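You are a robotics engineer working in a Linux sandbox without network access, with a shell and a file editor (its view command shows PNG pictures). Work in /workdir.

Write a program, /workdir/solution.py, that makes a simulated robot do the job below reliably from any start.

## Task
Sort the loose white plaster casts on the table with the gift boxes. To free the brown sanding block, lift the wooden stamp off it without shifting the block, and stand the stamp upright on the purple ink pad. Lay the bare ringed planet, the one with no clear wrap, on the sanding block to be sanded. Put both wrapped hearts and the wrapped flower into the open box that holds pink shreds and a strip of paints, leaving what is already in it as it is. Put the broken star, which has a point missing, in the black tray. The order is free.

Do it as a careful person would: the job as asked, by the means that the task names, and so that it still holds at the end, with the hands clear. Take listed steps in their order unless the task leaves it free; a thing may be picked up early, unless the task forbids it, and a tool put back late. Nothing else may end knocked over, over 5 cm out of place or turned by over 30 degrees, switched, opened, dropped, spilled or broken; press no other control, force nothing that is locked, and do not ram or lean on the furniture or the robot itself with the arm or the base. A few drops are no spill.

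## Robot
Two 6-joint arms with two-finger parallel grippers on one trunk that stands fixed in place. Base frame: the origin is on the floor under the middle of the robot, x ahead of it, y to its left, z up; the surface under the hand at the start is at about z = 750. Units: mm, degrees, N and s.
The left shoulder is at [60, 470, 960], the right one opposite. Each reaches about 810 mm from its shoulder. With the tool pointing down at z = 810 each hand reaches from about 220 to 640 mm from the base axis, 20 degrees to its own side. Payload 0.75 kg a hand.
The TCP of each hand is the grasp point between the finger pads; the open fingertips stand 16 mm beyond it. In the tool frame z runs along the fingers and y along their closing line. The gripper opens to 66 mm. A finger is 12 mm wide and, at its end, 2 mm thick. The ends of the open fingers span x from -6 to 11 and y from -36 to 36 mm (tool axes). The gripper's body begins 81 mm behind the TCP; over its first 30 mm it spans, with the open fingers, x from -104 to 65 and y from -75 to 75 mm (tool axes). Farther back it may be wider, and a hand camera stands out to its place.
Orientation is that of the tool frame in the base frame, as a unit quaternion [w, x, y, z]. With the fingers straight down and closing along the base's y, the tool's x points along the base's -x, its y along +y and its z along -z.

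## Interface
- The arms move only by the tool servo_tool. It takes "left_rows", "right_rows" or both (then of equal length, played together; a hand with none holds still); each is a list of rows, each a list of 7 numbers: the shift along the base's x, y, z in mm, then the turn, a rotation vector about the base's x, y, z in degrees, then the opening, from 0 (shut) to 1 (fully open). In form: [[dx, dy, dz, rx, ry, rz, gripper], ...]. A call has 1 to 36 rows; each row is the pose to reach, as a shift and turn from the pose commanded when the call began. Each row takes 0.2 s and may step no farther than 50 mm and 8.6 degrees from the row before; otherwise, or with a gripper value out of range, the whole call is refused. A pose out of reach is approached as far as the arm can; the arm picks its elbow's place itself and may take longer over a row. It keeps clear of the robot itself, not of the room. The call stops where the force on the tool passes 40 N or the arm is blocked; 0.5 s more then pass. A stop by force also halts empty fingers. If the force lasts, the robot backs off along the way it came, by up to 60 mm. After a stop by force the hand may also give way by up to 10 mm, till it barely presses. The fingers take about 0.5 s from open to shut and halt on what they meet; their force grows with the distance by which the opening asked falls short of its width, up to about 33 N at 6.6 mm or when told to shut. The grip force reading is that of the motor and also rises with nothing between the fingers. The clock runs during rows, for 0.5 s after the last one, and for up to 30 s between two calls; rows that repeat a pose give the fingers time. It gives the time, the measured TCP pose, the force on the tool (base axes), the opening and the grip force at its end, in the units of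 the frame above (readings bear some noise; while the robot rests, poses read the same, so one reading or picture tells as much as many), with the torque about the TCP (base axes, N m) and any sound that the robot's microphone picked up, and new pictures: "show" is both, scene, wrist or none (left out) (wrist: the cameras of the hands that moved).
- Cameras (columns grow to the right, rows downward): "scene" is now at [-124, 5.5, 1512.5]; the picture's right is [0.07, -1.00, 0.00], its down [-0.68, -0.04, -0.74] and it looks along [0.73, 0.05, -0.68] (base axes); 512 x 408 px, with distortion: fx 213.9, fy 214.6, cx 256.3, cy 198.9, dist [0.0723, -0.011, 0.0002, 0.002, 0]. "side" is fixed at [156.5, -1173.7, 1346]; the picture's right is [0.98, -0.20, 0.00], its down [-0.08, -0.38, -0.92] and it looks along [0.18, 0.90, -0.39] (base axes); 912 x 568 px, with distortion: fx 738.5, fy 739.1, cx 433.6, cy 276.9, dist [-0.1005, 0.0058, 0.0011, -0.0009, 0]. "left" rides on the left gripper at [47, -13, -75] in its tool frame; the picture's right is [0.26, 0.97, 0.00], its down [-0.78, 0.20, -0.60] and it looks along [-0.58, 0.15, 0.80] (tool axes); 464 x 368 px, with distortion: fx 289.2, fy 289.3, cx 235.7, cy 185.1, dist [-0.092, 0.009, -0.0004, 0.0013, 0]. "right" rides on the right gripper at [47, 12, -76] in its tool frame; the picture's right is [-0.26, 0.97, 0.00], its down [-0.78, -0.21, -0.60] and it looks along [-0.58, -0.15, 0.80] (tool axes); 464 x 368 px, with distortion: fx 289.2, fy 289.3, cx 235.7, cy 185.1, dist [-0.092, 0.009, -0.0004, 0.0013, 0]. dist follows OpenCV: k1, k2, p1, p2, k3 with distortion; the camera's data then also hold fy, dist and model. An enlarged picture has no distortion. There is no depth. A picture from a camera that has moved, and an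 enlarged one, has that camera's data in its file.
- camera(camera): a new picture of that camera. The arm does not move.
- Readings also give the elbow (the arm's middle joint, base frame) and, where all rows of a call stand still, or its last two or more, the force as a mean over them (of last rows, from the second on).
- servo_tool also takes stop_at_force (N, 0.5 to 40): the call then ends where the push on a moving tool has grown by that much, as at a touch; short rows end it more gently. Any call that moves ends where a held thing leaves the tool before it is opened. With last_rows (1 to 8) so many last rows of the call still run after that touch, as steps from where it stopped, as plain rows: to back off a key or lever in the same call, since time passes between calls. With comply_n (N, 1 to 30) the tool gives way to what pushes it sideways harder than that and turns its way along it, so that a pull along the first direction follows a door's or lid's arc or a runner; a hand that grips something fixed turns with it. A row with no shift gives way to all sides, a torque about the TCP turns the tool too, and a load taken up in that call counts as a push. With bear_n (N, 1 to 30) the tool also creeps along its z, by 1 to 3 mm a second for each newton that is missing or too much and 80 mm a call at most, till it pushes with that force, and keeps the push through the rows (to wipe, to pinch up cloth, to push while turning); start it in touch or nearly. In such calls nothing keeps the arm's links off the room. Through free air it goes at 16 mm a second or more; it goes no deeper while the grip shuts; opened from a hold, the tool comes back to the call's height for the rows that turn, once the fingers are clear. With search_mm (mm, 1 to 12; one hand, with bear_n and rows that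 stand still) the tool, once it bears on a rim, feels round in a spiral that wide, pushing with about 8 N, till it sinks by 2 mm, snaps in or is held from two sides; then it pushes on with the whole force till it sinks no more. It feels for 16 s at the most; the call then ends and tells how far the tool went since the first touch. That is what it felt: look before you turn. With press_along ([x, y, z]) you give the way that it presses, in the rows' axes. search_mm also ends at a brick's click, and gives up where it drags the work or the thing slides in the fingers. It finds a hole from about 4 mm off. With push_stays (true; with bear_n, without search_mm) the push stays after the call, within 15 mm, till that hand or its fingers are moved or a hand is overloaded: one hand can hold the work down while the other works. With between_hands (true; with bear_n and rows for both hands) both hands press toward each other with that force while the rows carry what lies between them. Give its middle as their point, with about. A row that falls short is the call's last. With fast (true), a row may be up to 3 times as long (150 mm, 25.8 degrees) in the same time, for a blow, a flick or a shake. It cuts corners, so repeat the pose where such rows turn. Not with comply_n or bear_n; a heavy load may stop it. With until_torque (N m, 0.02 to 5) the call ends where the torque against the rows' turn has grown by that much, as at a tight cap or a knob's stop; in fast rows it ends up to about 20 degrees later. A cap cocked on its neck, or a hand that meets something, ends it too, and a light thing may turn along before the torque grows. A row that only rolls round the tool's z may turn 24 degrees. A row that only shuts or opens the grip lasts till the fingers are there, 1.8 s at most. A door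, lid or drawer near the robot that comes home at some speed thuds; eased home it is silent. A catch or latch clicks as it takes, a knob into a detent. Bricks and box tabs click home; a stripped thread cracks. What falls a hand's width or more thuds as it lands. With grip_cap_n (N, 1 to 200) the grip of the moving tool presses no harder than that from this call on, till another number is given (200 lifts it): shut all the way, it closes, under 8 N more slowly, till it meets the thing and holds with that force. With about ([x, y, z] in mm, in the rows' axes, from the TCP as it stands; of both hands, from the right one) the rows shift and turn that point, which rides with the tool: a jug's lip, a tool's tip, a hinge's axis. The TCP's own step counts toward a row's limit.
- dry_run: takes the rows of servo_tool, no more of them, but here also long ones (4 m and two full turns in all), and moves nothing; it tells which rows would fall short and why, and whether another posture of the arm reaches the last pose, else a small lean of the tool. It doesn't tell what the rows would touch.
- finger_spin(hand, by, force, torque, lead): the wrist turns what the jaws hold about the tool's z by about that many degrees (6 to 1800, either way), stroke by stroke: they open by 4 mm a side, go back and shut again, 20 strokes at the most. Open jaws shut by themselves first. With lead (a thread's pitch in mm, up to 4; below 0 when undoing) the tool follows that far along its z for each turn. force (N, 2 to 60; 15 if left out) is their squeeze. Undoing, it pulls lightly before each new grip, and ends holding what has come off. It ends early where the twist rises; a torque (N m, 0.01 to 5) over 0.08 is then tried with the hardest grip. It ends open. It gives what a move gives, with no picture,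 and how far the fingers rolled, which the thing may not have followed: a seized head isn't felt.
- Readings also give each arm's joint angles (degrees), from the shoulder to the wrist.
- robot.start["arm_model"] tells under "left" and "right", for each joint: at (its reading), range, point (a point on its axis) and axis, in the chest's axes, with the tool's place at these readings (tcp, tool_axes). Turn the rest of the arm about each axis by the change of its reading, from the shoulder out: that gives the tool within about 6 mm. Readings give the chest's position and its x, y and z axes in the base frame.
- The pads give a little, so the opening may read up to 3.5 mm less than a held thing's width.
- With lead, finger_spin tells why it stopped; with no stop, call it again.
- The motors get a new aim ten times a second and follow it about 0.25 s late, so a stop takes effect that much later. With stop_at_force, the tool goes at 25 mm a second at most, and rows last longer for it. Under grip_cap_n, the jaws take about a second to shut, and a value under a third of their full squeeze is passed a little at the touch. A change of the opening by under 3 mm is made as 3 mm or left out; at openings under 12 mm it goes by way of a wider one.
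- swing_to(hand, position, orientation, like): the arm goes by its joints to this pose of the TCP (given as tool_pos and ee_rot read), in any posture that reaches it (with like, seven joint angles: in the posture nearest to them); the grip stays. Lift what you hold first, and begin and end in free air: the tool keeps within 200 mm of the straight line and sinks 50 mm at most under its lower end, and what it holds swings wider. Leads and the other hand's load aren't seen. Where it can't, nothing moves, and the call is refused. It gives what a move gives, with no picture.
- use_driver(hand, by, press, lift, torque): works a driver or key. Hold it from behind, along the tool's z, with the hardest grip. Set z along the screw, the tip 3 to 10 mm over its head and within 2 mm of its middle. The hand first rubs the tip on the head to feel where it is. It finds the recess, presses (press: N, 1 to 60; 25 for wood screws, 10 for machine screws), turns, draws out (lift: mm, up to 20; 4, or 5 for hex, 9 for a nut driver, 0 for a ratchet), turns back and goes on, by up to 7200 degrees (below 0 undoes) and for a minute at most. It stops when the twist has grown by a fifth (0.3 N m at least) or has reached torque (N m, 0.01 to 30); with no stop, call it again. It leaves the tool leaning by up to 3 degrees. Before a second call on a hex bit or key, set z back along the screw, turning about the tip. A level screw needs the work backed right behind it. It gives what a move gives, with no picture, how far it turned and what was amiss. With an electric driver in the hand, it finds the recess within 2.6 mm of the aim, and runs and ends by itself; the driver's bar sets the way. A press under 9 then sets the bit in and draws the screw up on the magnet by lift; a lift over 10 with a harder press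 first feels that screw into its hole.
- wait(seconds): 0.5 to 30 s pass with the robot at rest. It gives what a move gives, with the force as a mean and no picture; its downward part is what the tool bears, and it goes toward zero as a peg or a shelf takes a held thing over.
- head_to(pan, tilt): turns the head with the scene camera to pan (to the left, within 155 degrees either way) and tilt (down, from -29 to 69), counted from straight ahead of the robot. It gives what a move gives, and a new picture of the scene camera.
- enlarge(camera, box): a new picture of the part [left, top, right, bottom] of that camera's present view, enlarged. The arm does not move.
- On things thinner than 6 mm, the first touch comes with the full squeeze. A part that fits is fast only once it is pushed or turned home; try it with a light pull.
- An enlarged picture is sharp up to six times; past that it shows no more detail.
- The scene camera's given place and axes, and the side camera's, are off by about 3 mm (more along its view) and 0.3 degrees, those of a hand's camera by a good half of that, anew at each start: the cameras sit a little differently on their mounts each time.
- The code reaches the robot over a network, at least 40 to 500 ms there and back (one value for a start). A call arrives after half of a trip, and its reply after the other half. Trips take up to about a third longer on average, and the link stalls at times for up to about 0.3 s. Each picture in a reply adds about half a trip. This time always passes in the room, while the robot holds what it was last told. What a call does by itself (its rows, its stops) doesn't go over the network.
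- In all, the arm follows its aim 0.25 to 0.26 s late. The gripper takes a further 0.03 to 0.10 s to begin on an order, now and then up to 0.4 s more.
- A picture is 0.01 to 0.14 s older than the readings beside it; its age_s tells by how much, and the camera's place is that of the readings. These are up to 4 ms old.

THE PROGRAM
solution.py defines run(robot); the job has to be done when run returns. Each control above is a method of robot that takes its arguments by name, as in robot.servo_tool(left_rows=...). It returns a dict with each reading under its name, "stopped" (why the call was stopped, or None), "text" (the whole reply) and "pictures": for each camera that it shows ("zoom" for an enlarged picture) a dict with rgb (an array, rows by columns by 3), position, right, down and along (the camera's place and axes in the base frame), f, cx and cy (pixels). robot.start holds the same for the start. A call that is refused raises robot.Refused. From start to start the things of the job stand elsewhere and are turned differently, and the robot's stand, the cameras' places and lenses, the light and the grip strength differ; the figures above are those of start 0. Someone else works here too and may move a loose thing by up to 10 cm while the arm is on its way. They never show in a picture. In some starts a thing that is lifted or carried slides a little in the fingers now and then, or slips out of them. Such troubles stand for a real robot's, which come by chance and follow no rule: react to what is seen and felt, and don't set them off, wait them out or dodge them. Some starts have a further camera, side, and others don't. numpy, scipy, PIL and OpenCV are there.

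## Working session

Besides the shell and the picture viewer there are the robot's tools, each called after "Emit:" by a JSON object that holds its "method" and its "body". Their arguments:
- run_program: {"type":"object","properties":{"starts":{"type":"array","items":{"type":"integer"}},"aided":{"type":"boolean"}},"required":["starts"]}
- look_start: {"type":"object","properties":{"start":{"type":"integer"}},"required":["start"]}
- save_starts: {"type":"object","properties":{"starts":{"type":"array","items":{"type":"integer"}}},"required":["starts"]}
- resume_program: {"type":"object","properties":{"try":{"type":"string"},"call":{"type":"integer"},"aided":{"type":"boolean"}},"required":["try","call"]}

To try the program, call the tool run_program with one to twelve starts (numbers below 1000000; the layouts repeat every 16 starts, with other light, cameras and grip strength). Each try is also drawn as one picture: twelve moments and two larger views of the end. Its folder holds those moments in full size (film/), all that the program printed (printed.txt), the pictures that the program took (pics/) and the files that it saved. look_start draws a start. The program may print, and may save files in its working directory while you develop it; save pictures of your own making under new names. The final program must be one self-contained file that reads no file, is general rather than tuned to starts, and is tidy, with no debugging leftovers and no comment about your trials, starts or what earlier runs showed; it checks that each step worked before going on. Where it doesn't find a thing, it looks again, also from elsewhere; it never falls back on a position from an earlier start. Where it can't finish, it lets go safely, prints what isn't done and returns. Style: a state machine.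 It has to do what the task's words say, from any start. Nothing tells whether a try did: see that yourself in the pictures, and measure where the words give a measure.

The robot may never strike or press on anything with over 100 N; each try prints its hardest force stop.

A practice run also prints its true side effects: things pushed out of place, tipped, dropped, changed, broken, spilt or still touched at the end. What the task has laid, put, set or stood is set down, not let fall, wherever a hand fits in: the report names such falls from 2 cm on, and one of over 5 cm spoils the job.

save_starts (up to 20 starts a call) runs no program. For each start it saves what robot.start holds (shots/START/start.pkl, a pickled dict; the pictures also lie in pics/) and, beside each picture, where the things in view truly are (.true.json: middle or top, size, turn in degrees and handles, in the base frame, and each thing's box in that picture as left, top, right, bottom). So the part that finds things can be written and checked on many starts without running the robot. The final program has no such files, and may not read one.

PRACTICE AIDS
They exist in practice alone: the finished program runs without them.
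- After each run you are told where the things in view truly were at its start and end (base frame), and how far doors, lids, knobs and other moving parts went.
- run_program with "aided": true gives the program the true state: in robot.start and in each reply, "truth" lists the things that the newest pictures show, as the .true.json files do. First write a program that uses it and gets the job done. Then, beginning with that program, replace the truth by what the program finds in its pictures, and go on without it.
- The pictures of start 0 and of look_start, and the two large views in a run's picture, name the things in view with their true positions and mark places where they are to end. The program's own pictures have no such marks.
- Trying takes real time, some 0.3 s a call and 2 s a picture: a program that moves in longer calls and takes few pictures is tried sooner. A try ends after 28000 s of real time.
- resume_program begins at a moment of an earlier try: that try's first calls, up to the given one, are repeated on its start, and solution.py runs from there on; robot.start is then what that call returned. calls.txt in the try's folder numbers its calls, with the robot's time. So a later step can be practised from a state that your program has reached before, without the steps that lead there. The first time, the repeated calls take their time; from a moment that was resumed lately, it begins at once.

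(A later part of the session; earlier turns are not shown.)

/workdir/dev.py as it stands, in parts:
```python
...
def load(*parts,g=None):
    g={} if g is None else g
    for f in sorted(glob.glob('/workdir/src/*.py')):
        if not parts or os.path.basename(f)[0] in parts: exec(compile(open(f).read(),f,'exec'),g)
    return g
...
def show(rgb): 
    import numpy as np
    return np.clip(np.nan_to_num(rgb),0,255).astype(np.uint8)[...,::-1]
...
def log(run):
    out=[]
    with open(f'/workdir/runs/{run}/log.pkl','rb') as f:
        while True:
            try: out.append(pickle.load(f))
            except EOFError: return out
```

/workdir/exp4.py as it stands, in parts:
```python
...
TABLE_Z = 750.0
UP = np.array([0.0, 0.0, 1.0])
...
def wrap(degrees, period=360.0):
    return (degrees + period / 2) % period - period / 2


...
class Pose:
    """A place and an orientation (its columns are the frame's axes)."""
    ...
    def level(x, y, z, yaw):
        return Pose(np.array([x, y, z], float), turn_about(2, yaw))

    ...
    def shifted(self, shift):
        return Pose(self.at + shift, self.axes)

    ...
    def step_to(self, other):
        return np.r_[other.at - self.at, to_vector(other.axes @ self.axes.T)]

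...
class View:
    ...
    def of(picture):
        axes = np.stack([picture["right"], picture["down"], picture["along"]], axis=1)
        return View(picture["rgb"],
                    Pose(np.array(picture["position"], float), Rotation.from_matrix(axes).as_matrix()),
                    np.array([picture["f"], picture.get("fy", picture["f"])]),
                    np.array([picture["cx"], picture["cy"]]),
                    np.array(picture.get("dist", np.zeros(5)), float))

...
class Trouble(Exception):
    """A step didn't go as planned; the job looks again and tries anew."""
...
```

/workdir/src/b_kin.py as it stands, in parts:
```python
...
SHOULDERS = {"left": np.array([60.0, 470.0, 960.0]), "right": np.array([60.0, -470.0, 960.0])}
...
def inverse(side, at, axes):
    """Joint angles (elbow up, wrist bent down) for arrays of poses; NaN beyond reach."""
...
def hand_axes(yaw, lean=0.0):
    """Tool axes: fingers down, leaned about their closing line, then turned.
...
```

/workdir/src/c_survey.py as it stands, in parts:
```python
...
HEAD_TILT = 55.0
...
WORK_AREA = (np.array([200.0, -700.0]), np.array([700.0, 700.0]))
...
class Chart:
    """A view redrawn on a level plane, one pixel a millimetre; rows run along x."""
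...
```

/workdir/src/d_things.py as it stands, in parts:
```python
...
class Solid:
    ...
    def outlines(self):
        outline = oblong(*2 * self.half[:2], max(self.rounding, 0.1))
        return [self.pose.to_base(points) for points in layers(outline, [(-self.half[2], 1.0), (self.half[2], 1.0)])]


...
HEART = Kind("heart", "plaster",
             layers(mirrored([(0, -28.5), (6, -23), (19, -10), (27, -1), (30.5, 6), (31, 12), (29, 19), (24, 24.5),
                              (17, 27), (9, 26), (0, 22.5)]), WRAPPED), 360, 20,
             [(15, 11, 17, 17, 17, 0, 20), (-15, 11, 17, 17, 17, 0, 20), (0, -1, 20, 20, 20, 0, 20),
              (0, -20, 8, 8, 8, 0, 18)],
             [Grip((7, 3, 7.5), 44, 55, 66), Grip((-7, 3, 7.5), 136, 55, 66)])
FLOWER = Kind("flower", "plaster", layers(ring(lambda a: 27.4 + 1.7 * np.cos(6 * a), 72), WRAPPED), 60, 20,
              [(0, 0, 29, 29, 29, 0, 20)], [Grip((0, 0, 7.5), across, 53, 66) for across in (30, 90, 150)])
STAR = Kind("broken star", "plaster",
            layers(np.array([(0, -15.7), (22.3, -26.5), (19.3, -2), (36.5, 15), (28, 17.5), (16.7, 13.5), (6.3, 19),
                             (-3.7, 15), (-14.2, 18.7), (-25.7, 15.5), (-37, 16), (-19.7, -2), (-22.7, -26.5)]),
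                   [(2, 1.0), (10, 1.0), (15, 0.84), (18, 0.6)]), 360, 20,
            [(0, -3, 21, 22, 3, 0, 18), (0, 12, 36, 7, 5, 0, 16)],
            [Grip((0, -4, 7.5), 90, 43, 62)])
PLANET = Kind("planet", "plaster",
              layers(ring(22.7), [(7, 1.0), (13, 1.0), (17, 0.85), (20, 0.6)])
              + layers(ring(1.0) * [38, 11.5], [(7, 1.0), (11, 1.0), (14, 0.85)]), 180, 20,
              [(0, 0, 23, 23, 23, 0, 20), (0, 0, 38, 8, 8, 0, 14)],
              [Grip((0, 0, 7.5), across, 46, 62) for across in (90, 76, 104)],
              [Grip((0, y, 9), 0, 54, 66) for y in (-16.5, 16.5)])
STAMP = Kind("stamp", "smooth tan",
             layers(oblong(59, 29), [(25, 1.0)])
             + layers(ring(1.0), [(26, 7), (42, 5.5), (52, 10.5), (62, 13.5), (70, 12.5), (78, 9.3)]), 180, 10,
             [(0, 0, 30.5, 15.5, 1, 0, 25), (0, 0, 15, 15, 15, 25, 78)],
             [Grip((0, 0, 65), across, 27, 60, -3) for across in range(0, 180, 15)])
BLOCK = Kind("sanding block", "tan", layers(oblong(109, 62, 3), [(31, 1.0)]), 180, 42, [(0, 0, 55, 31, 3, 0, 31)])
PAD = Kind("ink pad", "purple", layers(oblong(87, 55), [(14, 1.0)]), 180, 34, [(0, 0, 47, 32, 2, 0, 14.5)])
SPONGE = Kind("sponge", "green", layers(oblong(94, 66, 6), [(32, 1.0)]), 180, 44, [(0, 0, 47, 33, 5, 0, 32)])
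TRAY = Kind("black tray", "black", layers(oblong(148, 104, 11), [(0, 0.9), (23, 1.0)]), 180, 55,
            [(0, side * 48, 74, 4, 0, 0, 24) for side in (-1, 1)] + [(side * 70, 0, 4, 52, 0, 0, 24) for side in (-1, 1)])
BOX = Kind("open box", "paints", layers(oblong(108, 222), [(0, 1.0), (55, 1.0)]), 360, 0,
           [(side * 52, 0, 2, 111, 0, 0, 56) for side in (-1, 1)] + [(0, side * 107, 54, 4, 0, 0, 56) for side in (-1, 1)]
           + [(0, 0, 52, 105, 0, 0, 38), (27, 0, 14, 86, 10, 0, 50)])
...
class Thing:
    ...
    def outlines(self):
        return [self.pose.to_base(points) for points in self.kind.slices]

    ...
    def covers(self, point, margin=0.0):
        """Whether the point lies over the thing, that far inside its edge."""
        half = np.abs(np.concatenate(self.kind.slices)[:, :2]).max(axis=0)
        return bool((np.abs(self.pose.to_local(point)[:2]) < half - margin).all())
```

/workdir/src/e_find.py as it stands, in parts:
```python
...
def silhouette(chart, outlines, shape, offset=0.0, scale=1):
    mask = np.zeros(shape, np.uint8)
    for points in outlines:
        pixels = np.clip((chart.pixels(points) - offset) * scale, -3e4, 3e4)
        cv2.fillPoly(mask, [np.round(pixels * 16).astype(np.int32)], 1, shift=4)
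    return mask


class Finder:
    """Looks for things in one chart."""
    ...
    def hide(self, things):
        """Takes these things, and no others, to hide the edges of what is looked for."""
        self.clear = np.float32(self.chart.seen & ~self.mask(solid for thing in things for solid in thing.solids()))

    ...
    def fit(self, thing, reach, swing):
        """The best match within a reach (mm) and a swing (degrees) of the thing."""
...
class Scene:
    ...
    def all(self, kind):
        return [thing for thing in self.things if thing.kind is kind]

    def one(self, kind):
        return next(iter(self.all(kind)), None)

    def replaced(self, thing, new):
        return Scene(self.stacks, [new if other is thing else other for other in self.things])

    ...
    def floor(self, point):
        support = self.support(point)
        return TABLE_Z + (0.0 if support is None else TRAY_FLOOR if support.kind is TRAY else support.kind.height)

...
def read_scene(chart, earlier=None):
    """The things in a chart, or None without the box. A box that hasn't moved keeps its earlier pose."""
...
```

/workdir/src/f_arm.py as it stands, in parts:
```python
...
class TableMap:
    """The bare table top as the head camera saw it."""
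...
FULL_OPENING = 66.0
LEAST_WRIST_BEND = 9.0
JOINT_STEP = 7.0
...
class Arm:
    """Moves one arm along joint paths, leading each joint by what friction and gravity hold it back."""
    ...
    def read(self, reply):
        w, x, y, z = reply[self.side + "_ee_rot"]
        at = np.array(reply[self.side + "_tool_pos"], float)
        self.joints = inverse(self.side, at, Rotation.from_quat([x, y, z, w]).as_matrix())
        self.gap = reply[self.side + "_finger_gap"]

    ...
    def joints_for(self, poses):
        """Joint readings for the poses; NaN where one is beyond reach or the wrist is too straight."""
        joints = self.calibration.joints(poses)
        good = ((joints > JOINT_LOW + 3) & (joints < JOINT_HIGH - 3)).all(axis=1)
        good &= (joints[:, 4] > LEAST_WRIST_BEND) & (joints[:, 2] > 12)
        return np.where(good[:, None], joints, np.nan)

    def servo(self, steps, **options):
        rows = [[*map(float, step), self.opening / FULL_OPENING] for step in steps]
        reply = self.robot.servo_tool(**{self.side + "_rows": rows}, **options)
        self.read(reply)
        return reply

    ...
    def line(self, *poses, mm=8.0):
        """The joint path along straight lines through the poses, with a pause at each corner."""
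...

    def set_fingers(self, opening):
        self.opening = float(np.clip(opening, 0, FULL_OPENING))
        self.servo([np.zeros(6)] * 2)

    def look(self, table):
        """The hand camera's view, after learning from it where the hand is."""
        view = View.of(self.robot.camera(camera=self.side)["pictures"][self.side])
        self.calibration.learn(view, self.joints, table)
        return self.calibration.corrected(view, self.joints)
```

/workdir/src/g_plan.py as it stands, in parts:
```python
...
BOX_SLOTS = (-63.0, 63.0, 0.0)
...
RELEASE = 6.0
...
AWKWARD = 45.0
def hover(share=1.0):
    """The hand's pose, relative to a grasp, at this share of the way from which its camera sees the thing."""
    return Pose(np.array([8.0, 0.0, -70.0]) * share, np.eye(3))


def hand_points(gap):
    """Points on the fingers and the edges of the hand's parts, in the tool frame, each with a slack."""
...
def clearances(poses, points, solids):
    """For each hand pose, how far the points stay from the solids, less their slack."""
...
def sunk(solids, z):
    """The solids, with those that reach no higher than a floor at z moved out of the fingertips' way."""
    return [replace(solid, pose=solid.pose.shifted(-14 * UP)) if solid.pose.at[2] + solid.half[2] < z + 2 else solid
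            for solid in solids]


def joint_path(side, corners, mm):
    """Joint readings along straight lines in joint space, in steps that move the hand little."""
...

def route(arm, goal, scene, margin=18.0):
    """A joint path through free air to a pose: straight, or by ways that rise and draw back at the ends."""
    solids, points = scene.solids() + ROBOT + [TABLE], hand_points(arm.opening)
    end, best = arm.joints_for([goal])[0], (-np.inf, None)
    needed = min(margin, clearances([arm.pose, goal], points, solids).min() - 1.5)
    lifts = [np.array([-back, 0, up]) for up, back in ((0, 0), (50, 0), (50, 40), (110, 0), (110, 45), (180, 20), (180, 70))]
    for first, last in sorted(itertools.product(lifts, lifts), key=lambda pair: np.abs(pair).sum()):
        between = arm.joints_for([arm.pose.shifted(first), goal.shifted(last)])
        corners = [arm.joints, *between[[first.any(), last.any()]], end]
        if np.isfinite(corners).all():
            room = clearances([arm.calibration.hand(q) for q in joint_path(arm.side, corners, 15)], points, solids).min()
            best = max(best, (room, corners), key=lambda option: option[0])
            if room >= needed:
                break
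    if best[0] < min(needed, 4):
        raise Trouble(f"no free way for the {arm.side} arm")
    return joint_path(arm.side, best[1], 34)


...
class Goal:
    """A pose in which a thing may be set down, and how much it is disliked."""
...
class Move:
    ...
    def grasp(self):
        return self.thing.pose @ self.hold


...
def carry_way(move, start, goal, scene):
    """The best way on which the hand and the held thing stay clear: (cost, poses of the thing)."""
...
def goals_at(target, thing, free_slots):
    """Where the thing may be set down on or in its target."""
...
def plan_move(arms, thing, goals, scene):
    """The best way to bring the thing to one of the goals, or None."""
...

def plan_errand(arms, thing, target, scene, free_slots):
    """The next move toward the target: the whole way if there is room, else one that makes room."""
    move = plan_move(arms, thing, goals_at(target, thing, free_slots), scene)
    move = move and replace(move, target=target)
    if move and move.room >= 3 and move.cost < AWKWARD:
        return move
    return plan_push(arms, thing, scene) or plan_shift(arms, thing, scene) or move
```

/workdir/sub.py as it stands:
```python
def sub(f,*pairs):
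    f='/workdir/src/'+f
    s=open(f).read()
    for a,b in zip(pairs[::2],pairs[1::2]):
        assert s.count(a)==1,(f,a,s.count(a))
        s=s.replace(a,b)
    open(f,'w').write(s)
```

```bash
cd /workdir; cat src/h_job.py src/z_debug.py build.py dev.py t5.py
```

```text
# --------------------------------------------------------------------------
# The job
# --------------------------------------------------------------------------

ERRANDS = ((STAR, TRAY), (HEART, BOX), (STAMP, PAD), (PLANET, BLOCK), (FLOWER, BOX))
WANTED = {HEART: 2, FLOWER: 1, STAR: 1, PLANET: 1, STAMP: 1}
PARKED = {side: Pose(np.array([290.0, y, 1080.0]), hand_axes(0)) for side, y in (("left", 520.0), ("right", -520.0))}
MOST_TROUBLES = 12
PRESS = 2.0


def is_placed(thing, target):
    return target.kind is not BOX and thing.pose.at[2] > TABLE_Z and target.covers(thing.pose.at, 12)


class Job:
    """A state machine: each state is a method that returns the next one."""

    def __init__(self, robot):
        self.robot = robot
        self.arms = [Arm(robot, side) for side in SHOULDERS]
        self.scene = self.table = self.move = None
        self.boxed = {}
        self.holding = False
        self.troubles = 0

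    def run(self):
        state = self.begin
        while state:
            try:
                state = state()
            except (Trouble, self.robot.Refused) as trouble:
                print(f"{state.__name__}: {trouble}")
                self.troubles += 1
                state = self.recover if state != self.recover and self.troubles < 2 * MOST_TROUBLES else self.finish

    def begin(self):
        for arm in self.arms:
            x, y, _ = arm.pose.at
            above = Pose(np.array([min(x, 320.0), y, PARKED[arm.side].at[2]]), hand_axes(0))
            arm.run(joint_path(arm.side, [arm.joints, *arm.joints_for([above, PARKED[arm.side]])], 28))
        self.robot.head_to(pan=0, tilt=HEAD_TILT)
        return self.survey

    def survey(self):
        area = WORK_AREA
        if self.scene:
            middle = self.scene.one(BOX).pose.at[:2]
            area = middle + [-70, -790], middle + [260, 440]
        view = survey(self.robot, *area)
        scene = read_scene(Chart.of(view, *WORK_AREA, TABLE_Z + 10), self.scene)
        if scene is None:
            raise Trouble("the open box isn't in sight")
        first, self.scene, self.table = self.scene is None, scene, TableMap(view, scene)
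        debug_scene(self, view)  # DEBUG
        return self.calibrate if first else self.choose

    def calibrate(self):
        x, y, _ = self.scene.one(BOX).pose.at
        for arm, across, outward in zip(self.arms, (y + 240, y - 520), (95, -95)):
            for yaw, lean, ahead, z in ((0, -5, 4, 940), (50, 10, -21, 900), (-50, 10, -21, 900), (outward, 0, -6, 890)):
                arm.run(route(arm, Pose(np.array([max(x + ahead, 290), across, z]), hand_axes(yaw, lean)), self.scene))
                arm.look(self.table)
            arm.run(route(arm, PARKED[arm.side], self.scene))
        return self.choose

    def errands(self):
        """The things in sight that aren't where they belong, each with its target."""
        for kind, target in ((kind, self.scene.one(target)) for kind, target in ERRANDS):
            for thing in sorted(self.scene.all(kind), key=lambda thing: -thing.pose.at[2]):
                if target and not is_placed(thing, target):
                    yield thing, target

    def choose(self):
        if self.troubles >= MOST_TROUBLES:
            return self.finish
        free_slots = [slot for slot in BOX_SLOTS if slot not in self.boxed]
        stamp = self.scene.one(STAMP)
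        for thing, target in self.errands():
            if target.kind is BLOCK and (stamp is None or target.covers(stamp.pose.at)):
                continue
            self.move = (plan_move(self.arms, thing, target, self.scene, free_slots)
                         or plan_tug(self.arms, thing, self.scene))
            if self.move:
                debug_move(self)  # DEBUG
                return self.approach
        return self.finish

    def approach(self):
        arm = self.move.arm
        arm.set_fingers(self.move.grip.opening)
        arm.run(route(arm, self.move.grasp @ HOVER, self.scene))
        return self.aim

    def aim(self):
        arm, thing = self.move.arm, self.move.thing
        view = arm.look(self.table)
        finder = Finder(Chart.of(view, thing.pose.at[:2] - 110, thing.pose.at[:2] + 110, thing.pose.at[2] + 10))
        finder.hide([other for other in self.scene.things if other.kind is BOX
                     or other.kind in (BLOCK, SPONGE) and thing.pose.at[2] == TABLE_Z])
        found = finder.fit(thing, 12, 12)
        debug_aim(self, view, finder, found)  # DEBUG
        if found.score < 0.35:
            raise Trouble(f"the {thing.kind.name} isn't where it was")
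        self.scene.things[self.scene.things.index(thing)] = found
        self.move = replace(self.move, thing=found)
        return self.grasp

    def grasp(self):
        move, arm = self.move, self.move.arm
        arm.run(arm.line(move.grasp @ Pose(HOVER.at * 0.4, HOVER.axes)))
        arm.run(arm.line(move.grasp, mm=5))
        debug_at(arm, move.grasp, "down")  # DEBUG
        if (arm.pose.at - move.grasp.at)[2] > 6:
            raise Trouble(f"the fingers didn't get down round the {move.thing.kind.name}")
        arm.set_fingers(0)
        debug_at(arm, move.grasp, "shut")  # DEBUG
        if abs(arm.gap - move.grip.width) > 9:
            raise Trouble(f"the fingers missed the {move.thing.kind.name}")
        self.holding = True
        return self.carry

    def carry(self):
        move, arm = self.move, self.move.arm
        if move.way:
            lifted = move.thing.pose.shifted(UP * (move.way[0].at[2] - move.thing.pose.at[2]))
            arm.run(arm.line(*[pose @ move.hold for pose in [lifted, *move.way[1:]]], mm=12))
            debug_at(arm, move.way[-1] @ move.hold, "carried", "wrist")  # DEBUG
        if abs(arm.gap - move.grip.width) > 9:
            raise Trouble(f"the {move.thing.kind.name} has slipped")
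        return self.set_down

    def set_down(self):
        move, arm = self.move, self.move.arm
        end = move.goal.pose.shifted(-UP * (PRESS if move.way else -1.0)) @ move.hold
        arm.run(arm.line(end, mm=5))
        debug_at(arm, end, "set", "wrist")  # DEBUG
        arm.set_fingers(release_opening(move.grip) if move.way else move.grip.opening)
        self.holding = False
        if move.goal.slot is not None:
            self.boxed[move.goal.slot] = move.thing.kind
        self.scene.things[self.scene.things.index(move.thing)] = replace(move.thing, pose=move.goal.pose)
        return self.withdraw

    def withdraw(self):
        arm = self.move.arm
        arm.run(arm.line(arm.pose @ Pose(np.array([0.0, 0.0, -45.0]), np.eye(3))))
        arm.run(route(arm, PARKED[arm.side], self.scene))
        self.move = None
        return self.survey

    def recover(self):
        if self.move is None:
            return self.survey
        arm = self.move.arm
        arm.set_fingers(self.move.grip.opening)
        self.holding = False
        return self.withdraw

    def finish(self):
        for thing, target in self.errands():
            print(f"Not done: the {thing.kind.name} isn't at the {target.kind.name}.")
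        print("boxed", {slot: kind.name for slot, kind in self.boxed.items()})  # DEBUG
        return None


def run(robot):
    robot = Logged(robot)  # DEBUG
    Job(robot).run()
np.set_printoptions(precision=1, suppress=True, linewidth=200)
COUNT = itertools.count()


def debug_draw(chart, things, name, scale=1):
    image = np.ascontiguousarray(np.clip(chart.rgb, 0, 255).astype(np.uint8)[..., ::-1])
    image = cv2.resize(image, None, fx=scale, fy=scale, interpolation=cv2.INTER_CUBIC)
    for thing in things:
        mask = silhouette(chart, thing.outlines(), image.shape[:2], -0.5 + 0.5 / scale, scale)
        cv2.drawContours(image, cv2.findContours(mask, cv2.RETR_EXTERNAL, cv2.CHAIN_APPROX_NONE)[0], -1, (0, 255, 0), 1)
    cv2.imwrite(f"d{next(COUNT):02d}_{name}.jpg", image[::-1, ::-1])


def debug_scene(job, view):
    import pickle
    pickle.dump((view.rgb.astype(np.float16), view.pose.at, view.pose.axes, view.focal, view.centre), open(f"survey{next(COUNT):02d}.pkl", "wb"))
    print("scene:", "; ".join("%s %.0f %.0f %.0f y%.0f s%.2f" % (t.kind.name.split()[-1], *t.pose.at, t.pose.yaw, t.score) for t in job.scene.things))
    debug_draw(Chart.of(view, *WORK_AREA, TABLE_Z + 10), job.scene.things, "scene")


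def debug_move(job):
    m = job.move
    g = m.grasp; z = g.axes[:, 2]; yaw = np.degrees(np.arctan2(-g.axes[0, 1], g.axes[1, 1])); q = m.arm.joints_for([g])[0]
    lean = np.degrees(np.arcsin(z @ [np.cos(np.radians(yaw)), np.sin(np.radians(yaw)), 0])); cant = np.degrees(np.arcsin(g.axes[2, 1]))
    w = 'TUG' if not m.way else 'up%d bk%d' % (m.way[0].at[2] - max(m.goal.pose.at[2], m.thing.pose.at[2]), m.way[0].at[0] - m.way[1].at[0])
    print('MOVE %s: %s y%d l%d c%d q5=%d room%.0f turn%d %s slot %s cost%.0f to %s' % (m.thing.kind.name, m.arm.side, round(yaw), round(lean), round(cant), q[4], m.room, round(wrap(m.goal.pose.yaw - m.thing.pose.yaw)), w, m.goal.slot, m.cost, m.goal.pose.at))


def debug_aim(job, view, finder, found):
    t, arm = job.move.thing, job.move.arm
    print("  aim shift", (found.pose.at - t.pose.at)[:2], "turn %.0f score %.2f" % (wrap(found.pose.yaw - t.pose.yaw), found.score), "pics", arm.calibration.pictures, "cal", arm.calibration.state[:9])
    debug_draw(finder.chart, [found], "aim", 2)


def debug_at(arm, pose, what, show=None):
    print("  %s miss" % what, pose.step_to(arm.pose), "gap %.1f" % arm.gap)
    if show:
        arm.robot.camera(camera=arm.side)


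class Logged:
    def __init__(self, robot):
        self.robot, self.start, self.Refused, self.count = robot, robot.start, robot.Refused, 0

    def __getattr__(self, name):
        def call(**options):
            import pickle
            reply = getattr(self.robot, name)(**options)
            self.count += 1
            if reply.get("stopped") or "short" in reply["text"]:
                print("  !! call", self.count, reply["text"].split("\n")[0][:200], reply.get("stopped"))
            with open("log.pkl", "ab") as file:
                pickle.dump((self.count, name, options, {k: v for k, v in reply.items() if k != "pictures"}), file)
            return reply
        return call
import glob,sys,re
final='final' in sys.argv
parts=[open(f).read().rstrip('\n') for f in sorted(glob.glob('/workdir/src/*.py')) if not (final and 'z_debug' in f)]
text='\n\n\n'.join(parts)+'\n'
if final: text=''.join(l for l in text.splitlines(True) if '# DEBUG' not in l)
open('/workdir/solution.py','w').write(text)
compile(text,'solution.py','exec'); print(len(text.splitlines()),'lines')
import glob,pickle,sys,os,json,time
def load(*parts,g=None):
    g={} if g is None else g
    for f in sorted(glob.glob('/workdir/src/*.py')):
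        if not parts or os.path.basename(f)[0] in parts: exec(compile(open(f).read(),f,'exec'),g)
    return g
def surveys(g):
    import numpy as np
    out={}
    for f in ['runs/003_start0','runs/004_start13']+sorted(glob.glob('runs/005_start*')):
        if not os.path.exists(f+'/log.pkl'): continue
        D=pickle.load(open(f+'/log.pkl','rb')); s=int(f.split('start')[1])
        out[s]=g['stitch']([g['View'].of(z) for z in D['Z']],*g['WORK_AREA'])
    return out
def truth(s):
    T={}
    for f in glob.glob(f'/workdir/shots/{s%16}/pics/*.true.json'):
        for t in json.load(open(f))['things']: T[(t['name'],tuple(t.get('centre',t.get('top'))))]=t
    return [(k[0],k[1],t.get('yaw')) for k,t in sorted(T.items())]
def show(rgb): 
    import numpy as np
    return np.clip(np.nan_to_num(rgb),0,255).astype(np.uint8)[...,::-1]
def view_of(g,f):
    import numpy as np
    rgb,at,axes,focal,centre=pickle.load(open(f,'rb'))
    return g['View'](rgb.astype(np.float32),g['Pose'](at,axes),focal,centre,np.zeros(5))
def log(run):
    out=[]
    with open(f'/workdir/runs/{run}/log.pkl','rb') as f:
        while True:
            try: out.append(pickle.load(f))
            except EOFError: return out
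from dev import *
load('a','b','c','d','e','f','g',g=globals())
np.set_printoptions(precision=1,suppress=True,linewidth=200)
class R: pass
def mkarm(side):
    r=R(); r.start={side+'_ee_rot':[0,0,1,0],side+'_tool_pos':[290,520 if side=='left' else -520,1080],side+'_finger_gap':66}; return Arm(r,side)
K={'wrapped plaster heart':(HEART,(1,3.5)),'wrapped plaster flower':(FLOWER,(0,0)),'broken plaster star':(STAR,(2.5,4)),'plaster planet':(PLANET,(0,0)),'stamp':(STAMP,(0,0)),'sanding block':(BLOCK,(0,0)),'ink pad':(PAD,(0,0)),'black tray':(TRAY,(0,0)),'sample box':(BOX,(0,0))}
def scene_of(s):
    th=[]
    for n,c,y in truth(s):
        if n in K:
            k,o=K[n]; z=782 if c[2]>780 else 750
            th.append(Thing(k,Pose.level(c[0],c[1],z,y+90*(k is BOX))@Pose.level(*o,0,0)))
    b=[t for t in th if t.kind is BOX][0]; th.append(Thing(SPONGE,Pose.level(*(b.pose.at+[33,-169,0]),90)))
    return Scene(stacks_behind(b.pose),th)
def desc(m):
    if m is None: return 'NONE'
    g=m.grasp; z=g.axes[:,2]; yaw=np.degrees(np.arctan2(-g.axes[0,1],g.axes[1,1])); q=m.arm.joints_for([g])[0]
    lean=np.degrees(np.arcsin(z@[np.cos(np.radians(yaw)),np.sin(np.radians(yaw)),0])); cant=np.degrees(np.arcsin(g.axes[2,1]))
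    w='PUSH' if not m.way else 'up%d bk%d'%(m.way[0].at[2]-max(m.goal.pose.at[2],m.thing.pose.at[2]),m.way[0].at[0]-m.way[1].at[0])
    qq=m.arm.joints_for([m.goal.pose@m.hold])[0]; w+=' q4=%d>%d,%d g%s'%(q[3],qq[3],qq[4],m.goal.slot)
    return '%s y%d l%d q5=%d room%.0f t%d %s cost%.0f'%(m.arm.side[0],round(yaw),round(lean),q[4],m.room,round(wrap(m.goal.pose.yaw-m.thing.pose.yaw)),w,m.cost)
if __name__=='__main__':
  for s in map(int,sys.argv[1:]):
    sc=scene_of(s); arms=[mkarm('left'),mkarm('right')]; free=list(BOX_SLOTS); o=[]; t0=time.time()
    H=sorted(sc.all(HEART),key=lambda t:t.pose.at[1])
    for th,tk in [(sc.one(STAR),TRAY),(H[0],BOX),(sc.one(STAMP),PAD),(sc.one(PLANET),BLOCK),(sc.one(FLOWER),BOX),(H[1],BOX)]:
      for k in range(3):
        t1=time.time(); m=plan_errand(arms,th,sc.one(tk),sc,free); r=''
        if m:
            try:
                m.arm.opening=m.grip.opening; r=len(route(m.arm,m.grasp@hover(),sc))
            except Trouble as e: r='NOROUTE'
            new=Thing(th.kind,m.goal.pose); sc=sc.replaced(th,new); th=new
            if m.goal.slot is not None: free.remove(m.goal.slot)
        if tk is BOX or not m or r=='NOROUTE' or os.environ.get('ALL'): o.append('%s: %s%s r%s %.0fs'%(th.kind.name[-5:],'' if not m or m.target else 'PRE ',desc(m),r,time.time()-t1))
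        if not m or m.target: break
    print(s,'%.0fs'%(time.time()-t0),' | '.join(o),flush=True)
```

```bash
cd /workdir; python3 - <<'E'
import pickle,glob,numpy as np
np.set_printoptions(precision=0,suppress=True,linewidth=200)
for s in range(16):
    d=pickle.load(open(f'shots/{s}/start.pkl','rb'))
    print(s,np.array(d['left_tool_pos']),np.array(d['right_tool_pos']),np.round(d['left_ee_rot'],1),list(d['pictures']))
E
cat sub.py; ls runs; ls runs/007_start0 | head -40
```

```text
0 [349. 231. 991.] [ 340.  -98. 1037.] [-0.  0.  1.  0.] ['scene', 'right', 'left', 'side']
1 [ 285.   54. 1075.] [ 334. -298.  981.] [-0.  0.  1.  0.] ['scene', 'right', 'left', 'side']
2 [ 322.  148. 1004.] [ 330. -129. 1033.] [-0.  0.  1.  0.] ['scene', 'right', 'left', 'side']
3 [354.  -7. 954.] [ 404. -342. 1010.] [-0.  0.  1.  0.] ['scene', 'right', 'left', 'side']
4 [ 284.   62. 1083.] [ 306. -178. 1086.] [-0.  0.  1.  0.] ['scene', 'right', 'left', 'side']
5 [353.  23. 954.] [ 366. -319. 1045.] [-0.  0.  1.  0.] ['scene', 'right', 'left', 'side']
6 [ 364.  208. 1048.] [ 375. -186.  988.] [-0.  0.  1.  0.] ['scene', 'right', 'left', 'side']
7 [ 347.   69. 1003.] [ 414. -353. 1047.] [-0.  0.  1.  0.] ['scene', 'right', 'left', 'side']
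8 [ 343.   87. 1028.] [ 323. -146. 1057.] [-0.  0.  1.  0.] ['scene', 'right', 'left', 'side']
9 [349.  56. 985.] [ 435. -369. 1032.] [-0.  0.  1.  0.] ['scene', 'right', 'left', 'side']
10 [ 328.  134. 1027.] [ 263. -123. 1074.] [-0.  0.  1.  0.] ['scene', 'right', 'left', 'side']
11 [ 285.   57. 1063.] [ 345. -237. 1072.] [-0.  0.  1.  0.] ['scene', 'right', 'left', 'side']
12 [ 285.   52. 1062.] [ 317. -158. 1066.] [-0.  0.  1.  0.] ['scene', 'right', 'left', 'side']
13 [ 325.  141. 1055.] [ 322. -148. 1023.] [-0.  0.  1.  0.] ['scene', 'right', 'left', 'side']
14 [ 351.  228. 1019.] [ 277.  -88. 1077.] [-0.  0.  1.  0.] ['scene', 'right', 'left', 'side']
15 [370. 194. 980.] [ 316. -159. 1042.] [-0.  0.  1.  0.] ['scene', 'right', 'left', 'side']
def sub(f,*pairs):
    f='/workdir/src/'+f
    s=open(f).read()
    for a,b in zip(pairs[::2],pairs[1::2]):
        assert s.count(a)==1,(f,a,s.count(a))
        s=s.replace(a,b)
    open(f,'w').write(s)
002_start0
003_start0
004_start13
005_start16
005_start17
005_start18
005_start19
005_start20
005_start21
005_start22
005_start23
006_start0
007_start0
008_start0
008_start1
008_start2
008_start3
calls.txt
d01_scene.jpg
d02_aim.jpg
d04_scene.jpg
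d05_aim.jpg
d07_scene.jpg
d08_aim.jpg
d10_scene.jpg
d11_aim.jpg
d13_scene.jpg
d14_aim.jpg
d16_scene.jpg
d17_aim.jpg
d19_scene.jpg
film
film.png
pics
printed.txt
solution.py
survey00.pkl
survey03.pkl
survey06.pkl
survey09.pkl
survey12.pkl
survey15.pkl
survey18.pkl
```

```bash
cd /workdir; python3 - <<'E'
from sub import sub
s=open('src/g_plan.py').read()
i=s.index('def plan_errand(')
s=s[:i]+'''def plan_moves(arms, errands, scene, free_slots, may_prepare):
    """Moves worth trying, best first: easy errands, then moves that make room, then awkward errands."""
    awkward = []
    for thing, target in errands:
        move = plan_move(arms, thing, goals_at(target, thing, free_slots), scene)
        if move and move.room >= 3 and move.cost < AWKWARD:
            yield replace(move, target=target)
        elif move:
            awkward.append(replace(move, target=target))
    for thing, _ in errands:
        if may_prepare(thing):
            yield from filter(None, (plan(arms, thing, scene) for plan in (plan_push, plan_shift)))
    yield from sorted(awkward, key=lambda move: move.cost)


def release_opening(move, scene):
    """The widest opening for which there is room at the goal."""
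    solids = sunk(scene.solids(without=move.thing), move.goal.pose.at[2])
    return max(np.linspace(move.grip.width + RELEASE, move.grip.opening, 4),
               key=lambda gap: (min(clearances([move.goal.pose @ move.hold], hand_points(gap), solids)[0], 5), gap))
'''
open('src/g_plan.py','w').write(s)
sub('f_arm.py','''    def set_fingers(self, opening):
        self.opening = float(np.clip(opening, 0, FULL_OPENING))
        self.servo([np.zeros(6)] * 2)
''','''    def set_fingers(self, opening):
        self.opening = float(np.clip(opening, 0, FULL_OPENING))
        self.servo([np.zeros(6)] * 2, grip_cap_n=GRIP_FORCE)
''','''LEAST_WRIST_BEND = 9.0''','''GRIP_FORCE = 20.0
LEAST_WRIST_BEND = 9.0''')
E
cat > src/h_job.py <<'E'
# --------------------------------------------------------------------------
# The job
# --------------------------------------------------------------------------

ERRANDS = ((STAR, TRAY), (HEART, BOX), (STAMP, PAD), (PLANET, BLOCK), (FLOWER, BOX))
WANTED = {HEART: 2, FLOWER: 1, STAR: 1, PLANET: 1, STAMP: 1, BLOCK: 1, PAD: 1, TRAY: 1}
PARKED = {side: Pose(np.array([290.0, y, 1080.0]), hand_axes(0)) for side, y in (("left", 520.0), ("right", -520.0))}
MOST_TROUBLES = 14
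MOST_SEARCHES = 3
PRESS = 2.0
SEEN = 0.4


def is_placed(thing, target):
    return target.kind is not BOX and thing.pose.at[2] > TABLE_Z and target.covers(thing.pose.at, 12)


def is_near(pose, other, mm, degrees, period):
    return np.linalg.norm(pose.at - other.at) < mm and abs(wrap(pose.yaw - other.yaw, period)) < degrees


class Job:
    """A state machine: each state is a method that returns the next one."""

    def __init__(self, robot):
        self.robot = robot
        self.arms = [Arm(robot, side) for side in SHOULDERS]
        self.scene = self.table = self.move = None
        self.held_gap = None    # the fingers' gap round the thing in the hand
        self.doubted = None     # the thing that a hand's camera last failed to confirm
        self.boxed = {}         # what has been put into each slot of the box
        self.prepared = []      # the kinds that were moved only to make room
        self.troubles = self.searches = 0

    def run(self):
        state = self.begin
        while state:
            debug_state(state)  # DEBUG
            try:
                state = state()
            except (Trouble, self.robot.Refused, ValueError, cv2.error) as trouble:
                debug_trouble(trouble)  # DEBUG
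                print(f"Trouble in '{state.__name__}': {trouble}")
                self.troubles += 1
                state = self.recover if self.troubles < MOST_TROUBLES + 4 else self.finish

    # ---- What is known ----

    def missing(self):
        """The kinds of which too few are accounted for."""
        known = [thing.kind for thing in self.scene.things] + list(self.boxed.values())
        return [kind for kind, count in WANTED.items() if known.count(kind) < count]

    def errands(self):
        """The things in sight that aren't where they belong, each with its target."""
        targets = ((kind, self.scene.one(target)) for kind, target in ERRANDS)
        return [(thing, target) for kind, target in targets if target
                for thing in self.scene.all(kind) if not is_placed(thing, target)]

    def holds(self):
        return self.held_gap is not None and self.move.arm.gap > 0.6 * self.held_gap

    def look_at(self, thing, hidden_by):
        """The thing as the moving hand's camera finds it."""
        view = self.move.arm.look(self.table)
        finder = Finder(Chart.of(view, thing.pose.at[:2] - 130, thing.pose.at[:2] + 130, thing.pose.at[2] + 10))
        finder.hide(hidden_by)
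        found = finder.fit(thing, 14, 16)
        debug_look(self, finder, thing, found)  # DEBUG
        return found

    def park(self, arm):
        if np.linalg.norm(arm.pose.at - PARKED[arm.side].at) > 40:
            arm.run(route(arm, PARKED[arm.side], self.scene))

    # ---- States: getting to know the table ----

    def begin(self):
        for arm in self.arms:
            x, y, _ = 0.15 * SHOULDERS[arm.side] + 0.85 * arm.pose.at
            above = Pose(np.array([x, y, PARKED[arm.side].at[2]]), hand_axes(0))
            corners = arm.joints_for([above, PARKED[arm.side]])
            arm.run(joint_path(arm.side, [arm.joints, *corners[np.isfinite(corners[:, 0])]], 28))
        self.robot.head_to(pan=0, tilt=HEAD_TILT)
        return self.survey

    def survey(self):
        areas = [WORK_AREA]
        if self.scene:
            middle = self.scene.one(BOX).pose.at[:2]
            areas.insert(0, (middle + [-70, -790], middle + [260, 440]))
        for area in areas:
            view = survey(self.robot, *area)
            scene = read_scene(Chart.of(view, *WORK_AREA, TABLE_Z + 10), self.scene)
            if scene is None:
                raise Trouble("the open box isn't in sight")
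            self.scene, self.table = scene, TableMap(view, scene)
            debug_scene(self, view)  # DEBUG
            if not self.missing():
                break
        return self.choose if self.searches or any(arm.calibration.pictures for arm in self.arms) else self.calibrate

    def calibrate(self):
        x, y, _ = self.scene.one(BOX).pose.at
        for arm, across, outward in zip(self.arms, (y + 240, y - 520), (1, -1)):
            for yaw, lean, ahead, z in ((0, -5, 4, 940), (-50, 10, -21, 900), (70, 5, -12, 890)):
                pose = Pose(np.array([max(x + ahead, 290), across, z]), hand_axes(yaw * outward, lean))
                arm.run(route(arm, pose, self.scene))
                arm.look(self.table)
            debug_cal(arm)  # DEBUG
            self.park(arm)
        return self.choose

    def search(self):
        """Looks along the table with the hands' cameras for what the head camera doesn't show."""
        self.searches += 1
        x, y, _ = self.scene.one(BOX).pose.at
        for arm, stops in zip(self.arms, ((y + 330, y + 180), (y - 650, y - 500, y - 350, y - 200))):
            for across in stops:
                pose = Pose(np.array([max(x - 20, 280), across, 990.0]), hand_axes(0, -18))
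                if self.missing() and np.isfinite(arm.joints_for([pose])).all():
                    arm.run(route(arm, pose, self.scene))
                    seen = read_scene(Chart.of(arm.look(self.table), *WORK_AREA, TABLE_Z + 10), self.scene)
                    self.scene.things += [thing for thing in seen.things if thing.kind in self.missing() and all(
                        np.linalg.norm(thing.pose.at - other.pose.at) > 25 for other in self.scene.things)]
                    debug_scene(self, None)  # DEBUG
            self.park(arm)
        return self.choose

    def choose(self):
        if self.troubles >= MOST_TROUBLES:
            return self.finish
        stamp, free_slots = self.scene.one(STAMP), [slot for slot in BOX_SLOTS if slot not in self.boxed]
        errands = [(thing, target) for thing, target in self.errands()
                   if target.kind is not BLOCK or stamp and not target.covers(stamp.pose.at)]
        for move in plan_moves(self.arms, errands, self.scene, free_slots, lambda thing: self.prepared.count(thing.kind) < 2):
            if route_or_none(move.arm, move.grasp @ hover(), self.scene) is not None:
                self.move = move
                debug_move(self)  # DEBUG
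                return self.approach
        return self.search if self.missing() and self.searches < MOST_SEARCHES else self.finish

    # ---- States: moving one thing ----

    def approach(self):
        arm = self.move.arm
        arm.set_fingers(self.move.grip.opening)
        arm.run(route(arm, self.move.grasp @ hover(), self.scene))
        return self.aim

    def aim(self):
        thing = self.move.thing
        found = self.look_at(thing, [other for other in self.scene.things if other.kind is BOX
                                     or other.kind in (BLOCK, SPONGE) and thing.pose.at[2] == TABLE_Z])
        if found.score < SEEN or not is_near(found.pose, thing.pose, 6, 10, thing.kind.period):
            earlier, self.doubted = self.doubted, thing
            if not (earlier and is_near(earlier.pose, thing.pose, 4, 10, thing.kind.period)):
                raise Trouble(f"the {thing.kind.name} isn't where it was")
        if found.score >= SEEN:
            self.scene, self.move = self.scene.replaced(thing, found), replace(self.move, thing=found)
        return self.descend

    def descend(self):
        move, arm = self.move, self.move.arm
        arm.run(arm.line(move.grasp @ hover(0.4)))
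        arm.run(arm.line(move.grasp, mm=5), free=False)
        debug_at(arm, move.grasp, "down")  # DEBUG
        if (arm.pose.at - move.grasp.at)[2] > 4:
            raise Trouble(f"the fingers didn't get down round the {move.thing.kind.name}")
        if move.target is None:
            self.prepared.append(move.thing.kind)
        return self.grip if move.way else self.push

    def push(self):
        move, arm = self.move, self.move.arm
        arm.set_fingers(move.grip.width)
        arm.run(arm.line(move.goal.pose @ move.hold, mm=4), free=False)
        debug_at(arm, move.goal.pose @ move.hold, "pushed")  # DEBUG
        return self.release

    def grip(self):
        move, arm = self.move, self.move.arm
        arm.set_fingers(0)
        debug_at(arm, move.grasp, "shut")  # DEBUG
        if not 0.75 * move.grip.width < arm.gap < move.grip.width + 6:
            raise Trouble(f"the fingers missed the {move.thing.kind.name}")
        self.held_gap = arm.gap
        return self.carry

    def carry(self):
        move, arm = self.move, self.move.arm
        now = arm.pose @ move.hold.inverse()
        lifted = now.shifted(UP * (move.way[0].at[2] - now.at[2]))
        arm.run(arm.line(*[pose @ move.hold for pose in [lifted, *move.way[1:]]], mm=12), free=False)
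        debug_at(arm, move.way[-1] @ move.hold, "carried")  # DEBUG
        if not self.holds():
            raise Trouble(f"the {move.thing.kind.name} has slipped")
        if move.target and move.target.kind is not BOX:
            self.look_at(move.target, [replace(move.thing, pose=arm.pose @ move.hold.inverse())])
        return self.set_down

    def set_down(self):
        move, arm = self.move, self.move.arm
        end = move.goal.pose.shifted(-UP * PRESS) @ move.hold
        arm.run(arm.line(end, mm=5), free=False)
        debug_at(arm, end, "set", "wrist")  # DEBUG
        if move.target and (arm.pose.at - end.at)[2] > 11:
            raise Trouble(f"the {move.thing.kind.name} doesn't get down to its place")
        return self.release

    def release(self):
        move, arm = self.move, self.move.arm
        arm.set_fingers(release_opening(move, self.scene))
        self.held_gap = None
        if move.goal.slot is not None:
            self.boxed[move.goal.slot] = move.thing.kind
        self.scene = self.scene.replaced(move.thing, replace(move.thing, pose=move.goal.pose))
        return self.withdraw

    def withdraw(self):
        arm, self.move = self.move.arm, None
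        if arm.pose.at[2] < TABLE_Z + 150:
            raised = arm.pose.shifted(14 * UP)
            arm.run(arm.line(raised, raised @ Pose(np.array([0.0, 0.0, -36.0]), np.eye(3))))
        return self.clear

    def clear(self):
        for arm in self.arms:
            self.park(arm)
        return self.survey

    # ---- States: when something has gone wrong, and the end ----

    def recover(self):
        """Ends the move under way without letting anything fall."""
        move = self.move
        if self.scene is None:
            return self.begin
        if move is None:
            return self.clear
        now = move.arm.pose @ move.hold.inverse()
        if self.holds():
            if move.target is None:
                below = Pose.level(*now.at[:2], self.scene.floor(now.at), now.yaw)
                self.move = replace(move, goal=Goal(below))
                return self.set_down if now.at[2] > below.at[2] + 8 and move.way else self.release
            way = carry_way(move, now, move.thing.pose, self.scene)[1] or move.way[::-1]
            self.move = replace(move, target=None, goal=Goal(move.thing.pose), way=way)
            return self.carry
        self.held_gap = None
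        if move.arm.opening < move.grip.opening:
            move.arm.set_fingers(move.grip.opening)
        return self.withdraw

    def finish(self):
        if self.scene is None:
            print("Not done: the open box wasn't found, so nothing was moved.")
            return None
        for kind in self.missing():
            print(f"Not done: a {kind.name} wasn't found.")
        for thing, target in self.errands():
            print(f"Not done: the {thing.kind.name} isn't at the {target.kind.name}.")
        print("finish: boxed", {slot: kind.name for slot, kind in self.boxed.items()}, "troubles", self.troubles)  # DEBUG
        return None


def run(robot):
    robot = Logged(robot)  # DEBUG
    Job(robot).run()
E
cat > src/z_debug.py <<'E'
np.set_printoptions(precision=1, suppress=True, linewidth=200)
COUNT = itertools.count()
CALLS = [0, 0.0]


def note(*words):
    with open("debug.txt", "a") as file:
        print(*words, file=file)


def debug_state(state):
    if state.__name__ in ("choose", "recover", "search", "carry", "finish"):
        note("[%s call %d t %.0f]" % (state.__name__, *CALLS))


def debug_trouble(trouble):
    import traceback
    note("TROUBLE", trouble, "call", CALLS[0], "" if isinstance(trouble, Trouble) else traceback.format_exc())


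def debug_draw(chart, things, name, scale=1):
    image = np.ascontiguousarray(np.clip(chart.rgb, 0, 255).astype(np.uint8)[..., ::-1])
    image = cv2.resize(image, None, fx=scale, fy=scale, interpolation=cv2.INTER_CUBIC)
    for thing in things:
        mask = silhouette(chart, thing.outlines(), image.shape[:2], -0.5 + 0.5 / scale, scale)
        cv2.drawContours(image, cv2.findContours(mask, cv2.RETR_EXTERNAL, cv2.CHAIN_APPROX_NONE)[0], -1, (0, 255, 0), 1)
    cv2.imwrite(f"d{next(COUNT):02d}_{name}.jpg", image[::-1, ::-1])


def debug_scene(job, view):
    import pickle
    note("scene:", "; ".join("%s %.0f %.0f %.0f y%.0f s%.2f" % (t.kind.name.split()[-1], *t.pose.at, t.pose.yaw, t.score) for t in job.scene.things))
    if view is not None:
        pickle.dump((view.rgb.astype(np.float16), view.pose.at, view.pose.axes, view.focal, view.centre), open(f"survey{next(COUNT):02d}.pkl", "wb"))
        debug_draw(Chart.of(view, *WORK_AREA, TABLE_Z + 10), job.scene.things, "scene")


def debug_cal(arm):
    note("  cal", arm.side, arm.calibration.pictures, arm.calibration.state[:9])


def debug_move(job):
    m = job.move
    g = m.grasp; z = g.axes[:, 2]; yaw = np.degrees(np.arctan2(-g.axes[0, 1], g.axes[1, 1])); q = m.arm.joints_for([g])[0]
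    lean = np.degrees(np.arcsin(z @ [np.cos(np.radians(yaw)), np.sin(np.radians(yaw)), 0]))
    w = 'PUSH' if not m.way else 'up%d bk%d' % (m.way[0].at[2] - max(m.goal.pose.at[2], m.thing.pose.at[2]), m.way[0].at[0] - m.way[1].at[0])
    note('MOVE %s%s: %s y%d l%d q5=%d room%.0f turn%d %s slot %s cost%.0f to %s' % ("" if m.target else "PRE ", m.thing.kind.name, m.arm.side, round(yaw), round(lean), q[4], m.room, round(wrap(m.goal.pose.yaw - m.thing.pose.yaw)), w, m.goal.slot, m.cost, m.goal.pose.at))


def debug_look(job, finder, thing, found):
    arm = job.move.arm
    note("  look", thing.kind.name, "shift", (found.pose.at - thing.pose.at)[:2], "turn %.0f score %.2f" % (wrap(found.pose.yaw - thing.pose.yaw), found.score), "pics", arm.calibration.pictures, "call", CALLS[0])
    debug_draw(finder.chart, [found], "look", 2)


def debug_at(arm, pose, what, show=None):
    note("  %s miss" % what, pose.step_to(arm.pose), "gap %.1f" % arm.gap)
    if show:
        arm.robot.camera(camera=arm.side)


class Logged:
    def __init__(self, robot):
        self.robot, self.start, self.Refused = robot, robot.start, robot.Refused

    def __getattr__(self, name):
        def call(**options):
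            import pickle
            reply = getattr(self.robot, name)(**options)
            CALLS[:] = CALLS[0] + 1, reply.get("time_s", CALLS[1])
            if reply.get("stopped") or "short" in reply["text"] or "sound" in reply["text"] or "heard" in reply["text"]:
                note("  !! call", CALLS[0], " | ".join(line for line in reply["text"].split("\n") if not line.startswith(("left_", "right_", "chest", "head")))[:300], reply.get("stopped"))
            with open("log.pkl", "ab") as file:
                pickle.dump((CALLS[0], name, options, {k: v for k, v in reply.items() if k != "pictures"}), file)
            return reply
        return call
E
python3 - <<'E'
from sub import sub
sub('g_plan.py','''def route(arm, goal, scene, margin=18.0):
    """A joint path through free air to a pose: straight, or by ways that rise and draw back at the ends."""''','''def route_or_none(arm, goal, scene, margin=18.0):
    """A joint path through free air to a pose: straight, or by ways that rise and draw back at the ends."""''',
'''    if best[0] < min(needed, 4):
        raise Trouble(f"no free way for the {arm.side} arm")
    return joint_path(arm.side, best[1], 34)
''','''    return joint_path(arm.side, best[1], 34) if best[0] >= min(needed, 4) else None


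def route(arm, goal, scene):
    path = route_or_none(arm, goal, scene)
    if path is None:
        raise Trouble(f"no free way for the {arm.side} arm")
    return path
''')
E
python3 build.py; python3 - <<'E'
from dev import *
L=log('008_start0')
for c,n,o,r in L[:60]:
    if n=='servo_tool': print(list(r.keys())); print(r['text']); break
E
```

```text
1488 lines
['stopped', 'text', 'time_s', 'left_tool_pos', 'left_ee_rot', 'left_force', 'left_moment', 'left_finger_gap', 'left_grip_force', 'left_joint angles', 'left_elbow', 'right_tool_pos', 'right_ee_rot', 'right_force', 'right_moment', 'right_finger_gap', 'right_grip_force', 'right_joint angles', 'right_elbow', "left joints allow a turn about the tool's z of", 'chest position', 'chest axes', 'head pan, tilt', 'truth']
time_s: 4.2
left_tool_pos: [288.3, 520.4, 1081.2]
left_ee_rot: [0.0, 0.003, 1.0, 0.001]
left_force: [11.6, 0.5, 6.1]
left_moment: [-0.02, -0.23, 0.02]
left_finger_gap: 65.9
left_grip_force: 0.1
left_joint angles: [-12.4, -23.6, 0.0, 109.3, -0.1, 94.3, -12.7]
left_elbow: [-4.2, 456.0, 1259.1]
right_tool_pos: [340.0, -98.0, 1037.1]
right_ee_rot: [-0.004, -0.001, 1.0, -0.005]
right_force: [0.4, 1.1, 0.3]
right_moment: [-0.04, 0.12, -0.02]
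right_finger_gap: 65.9
right_grip_force: 0.1
right_joint angles: [53.0, 22.3, 0.0, 63.5, 0.0, 94.9, 52.9]
right_elbow: [161.9, -335.1, 1215.1]
left joints allow a turn about the tool's z of: [160.0, -180.0]
chest position: [-0.0, -0.2, 960.1]
chest axes: [[1.0, 0.0, 0.0], [0.0, 1.0, 0.0], [0.0, 0.0, 1.0]]
head pan, tilt: [3.8, 42.6]
```

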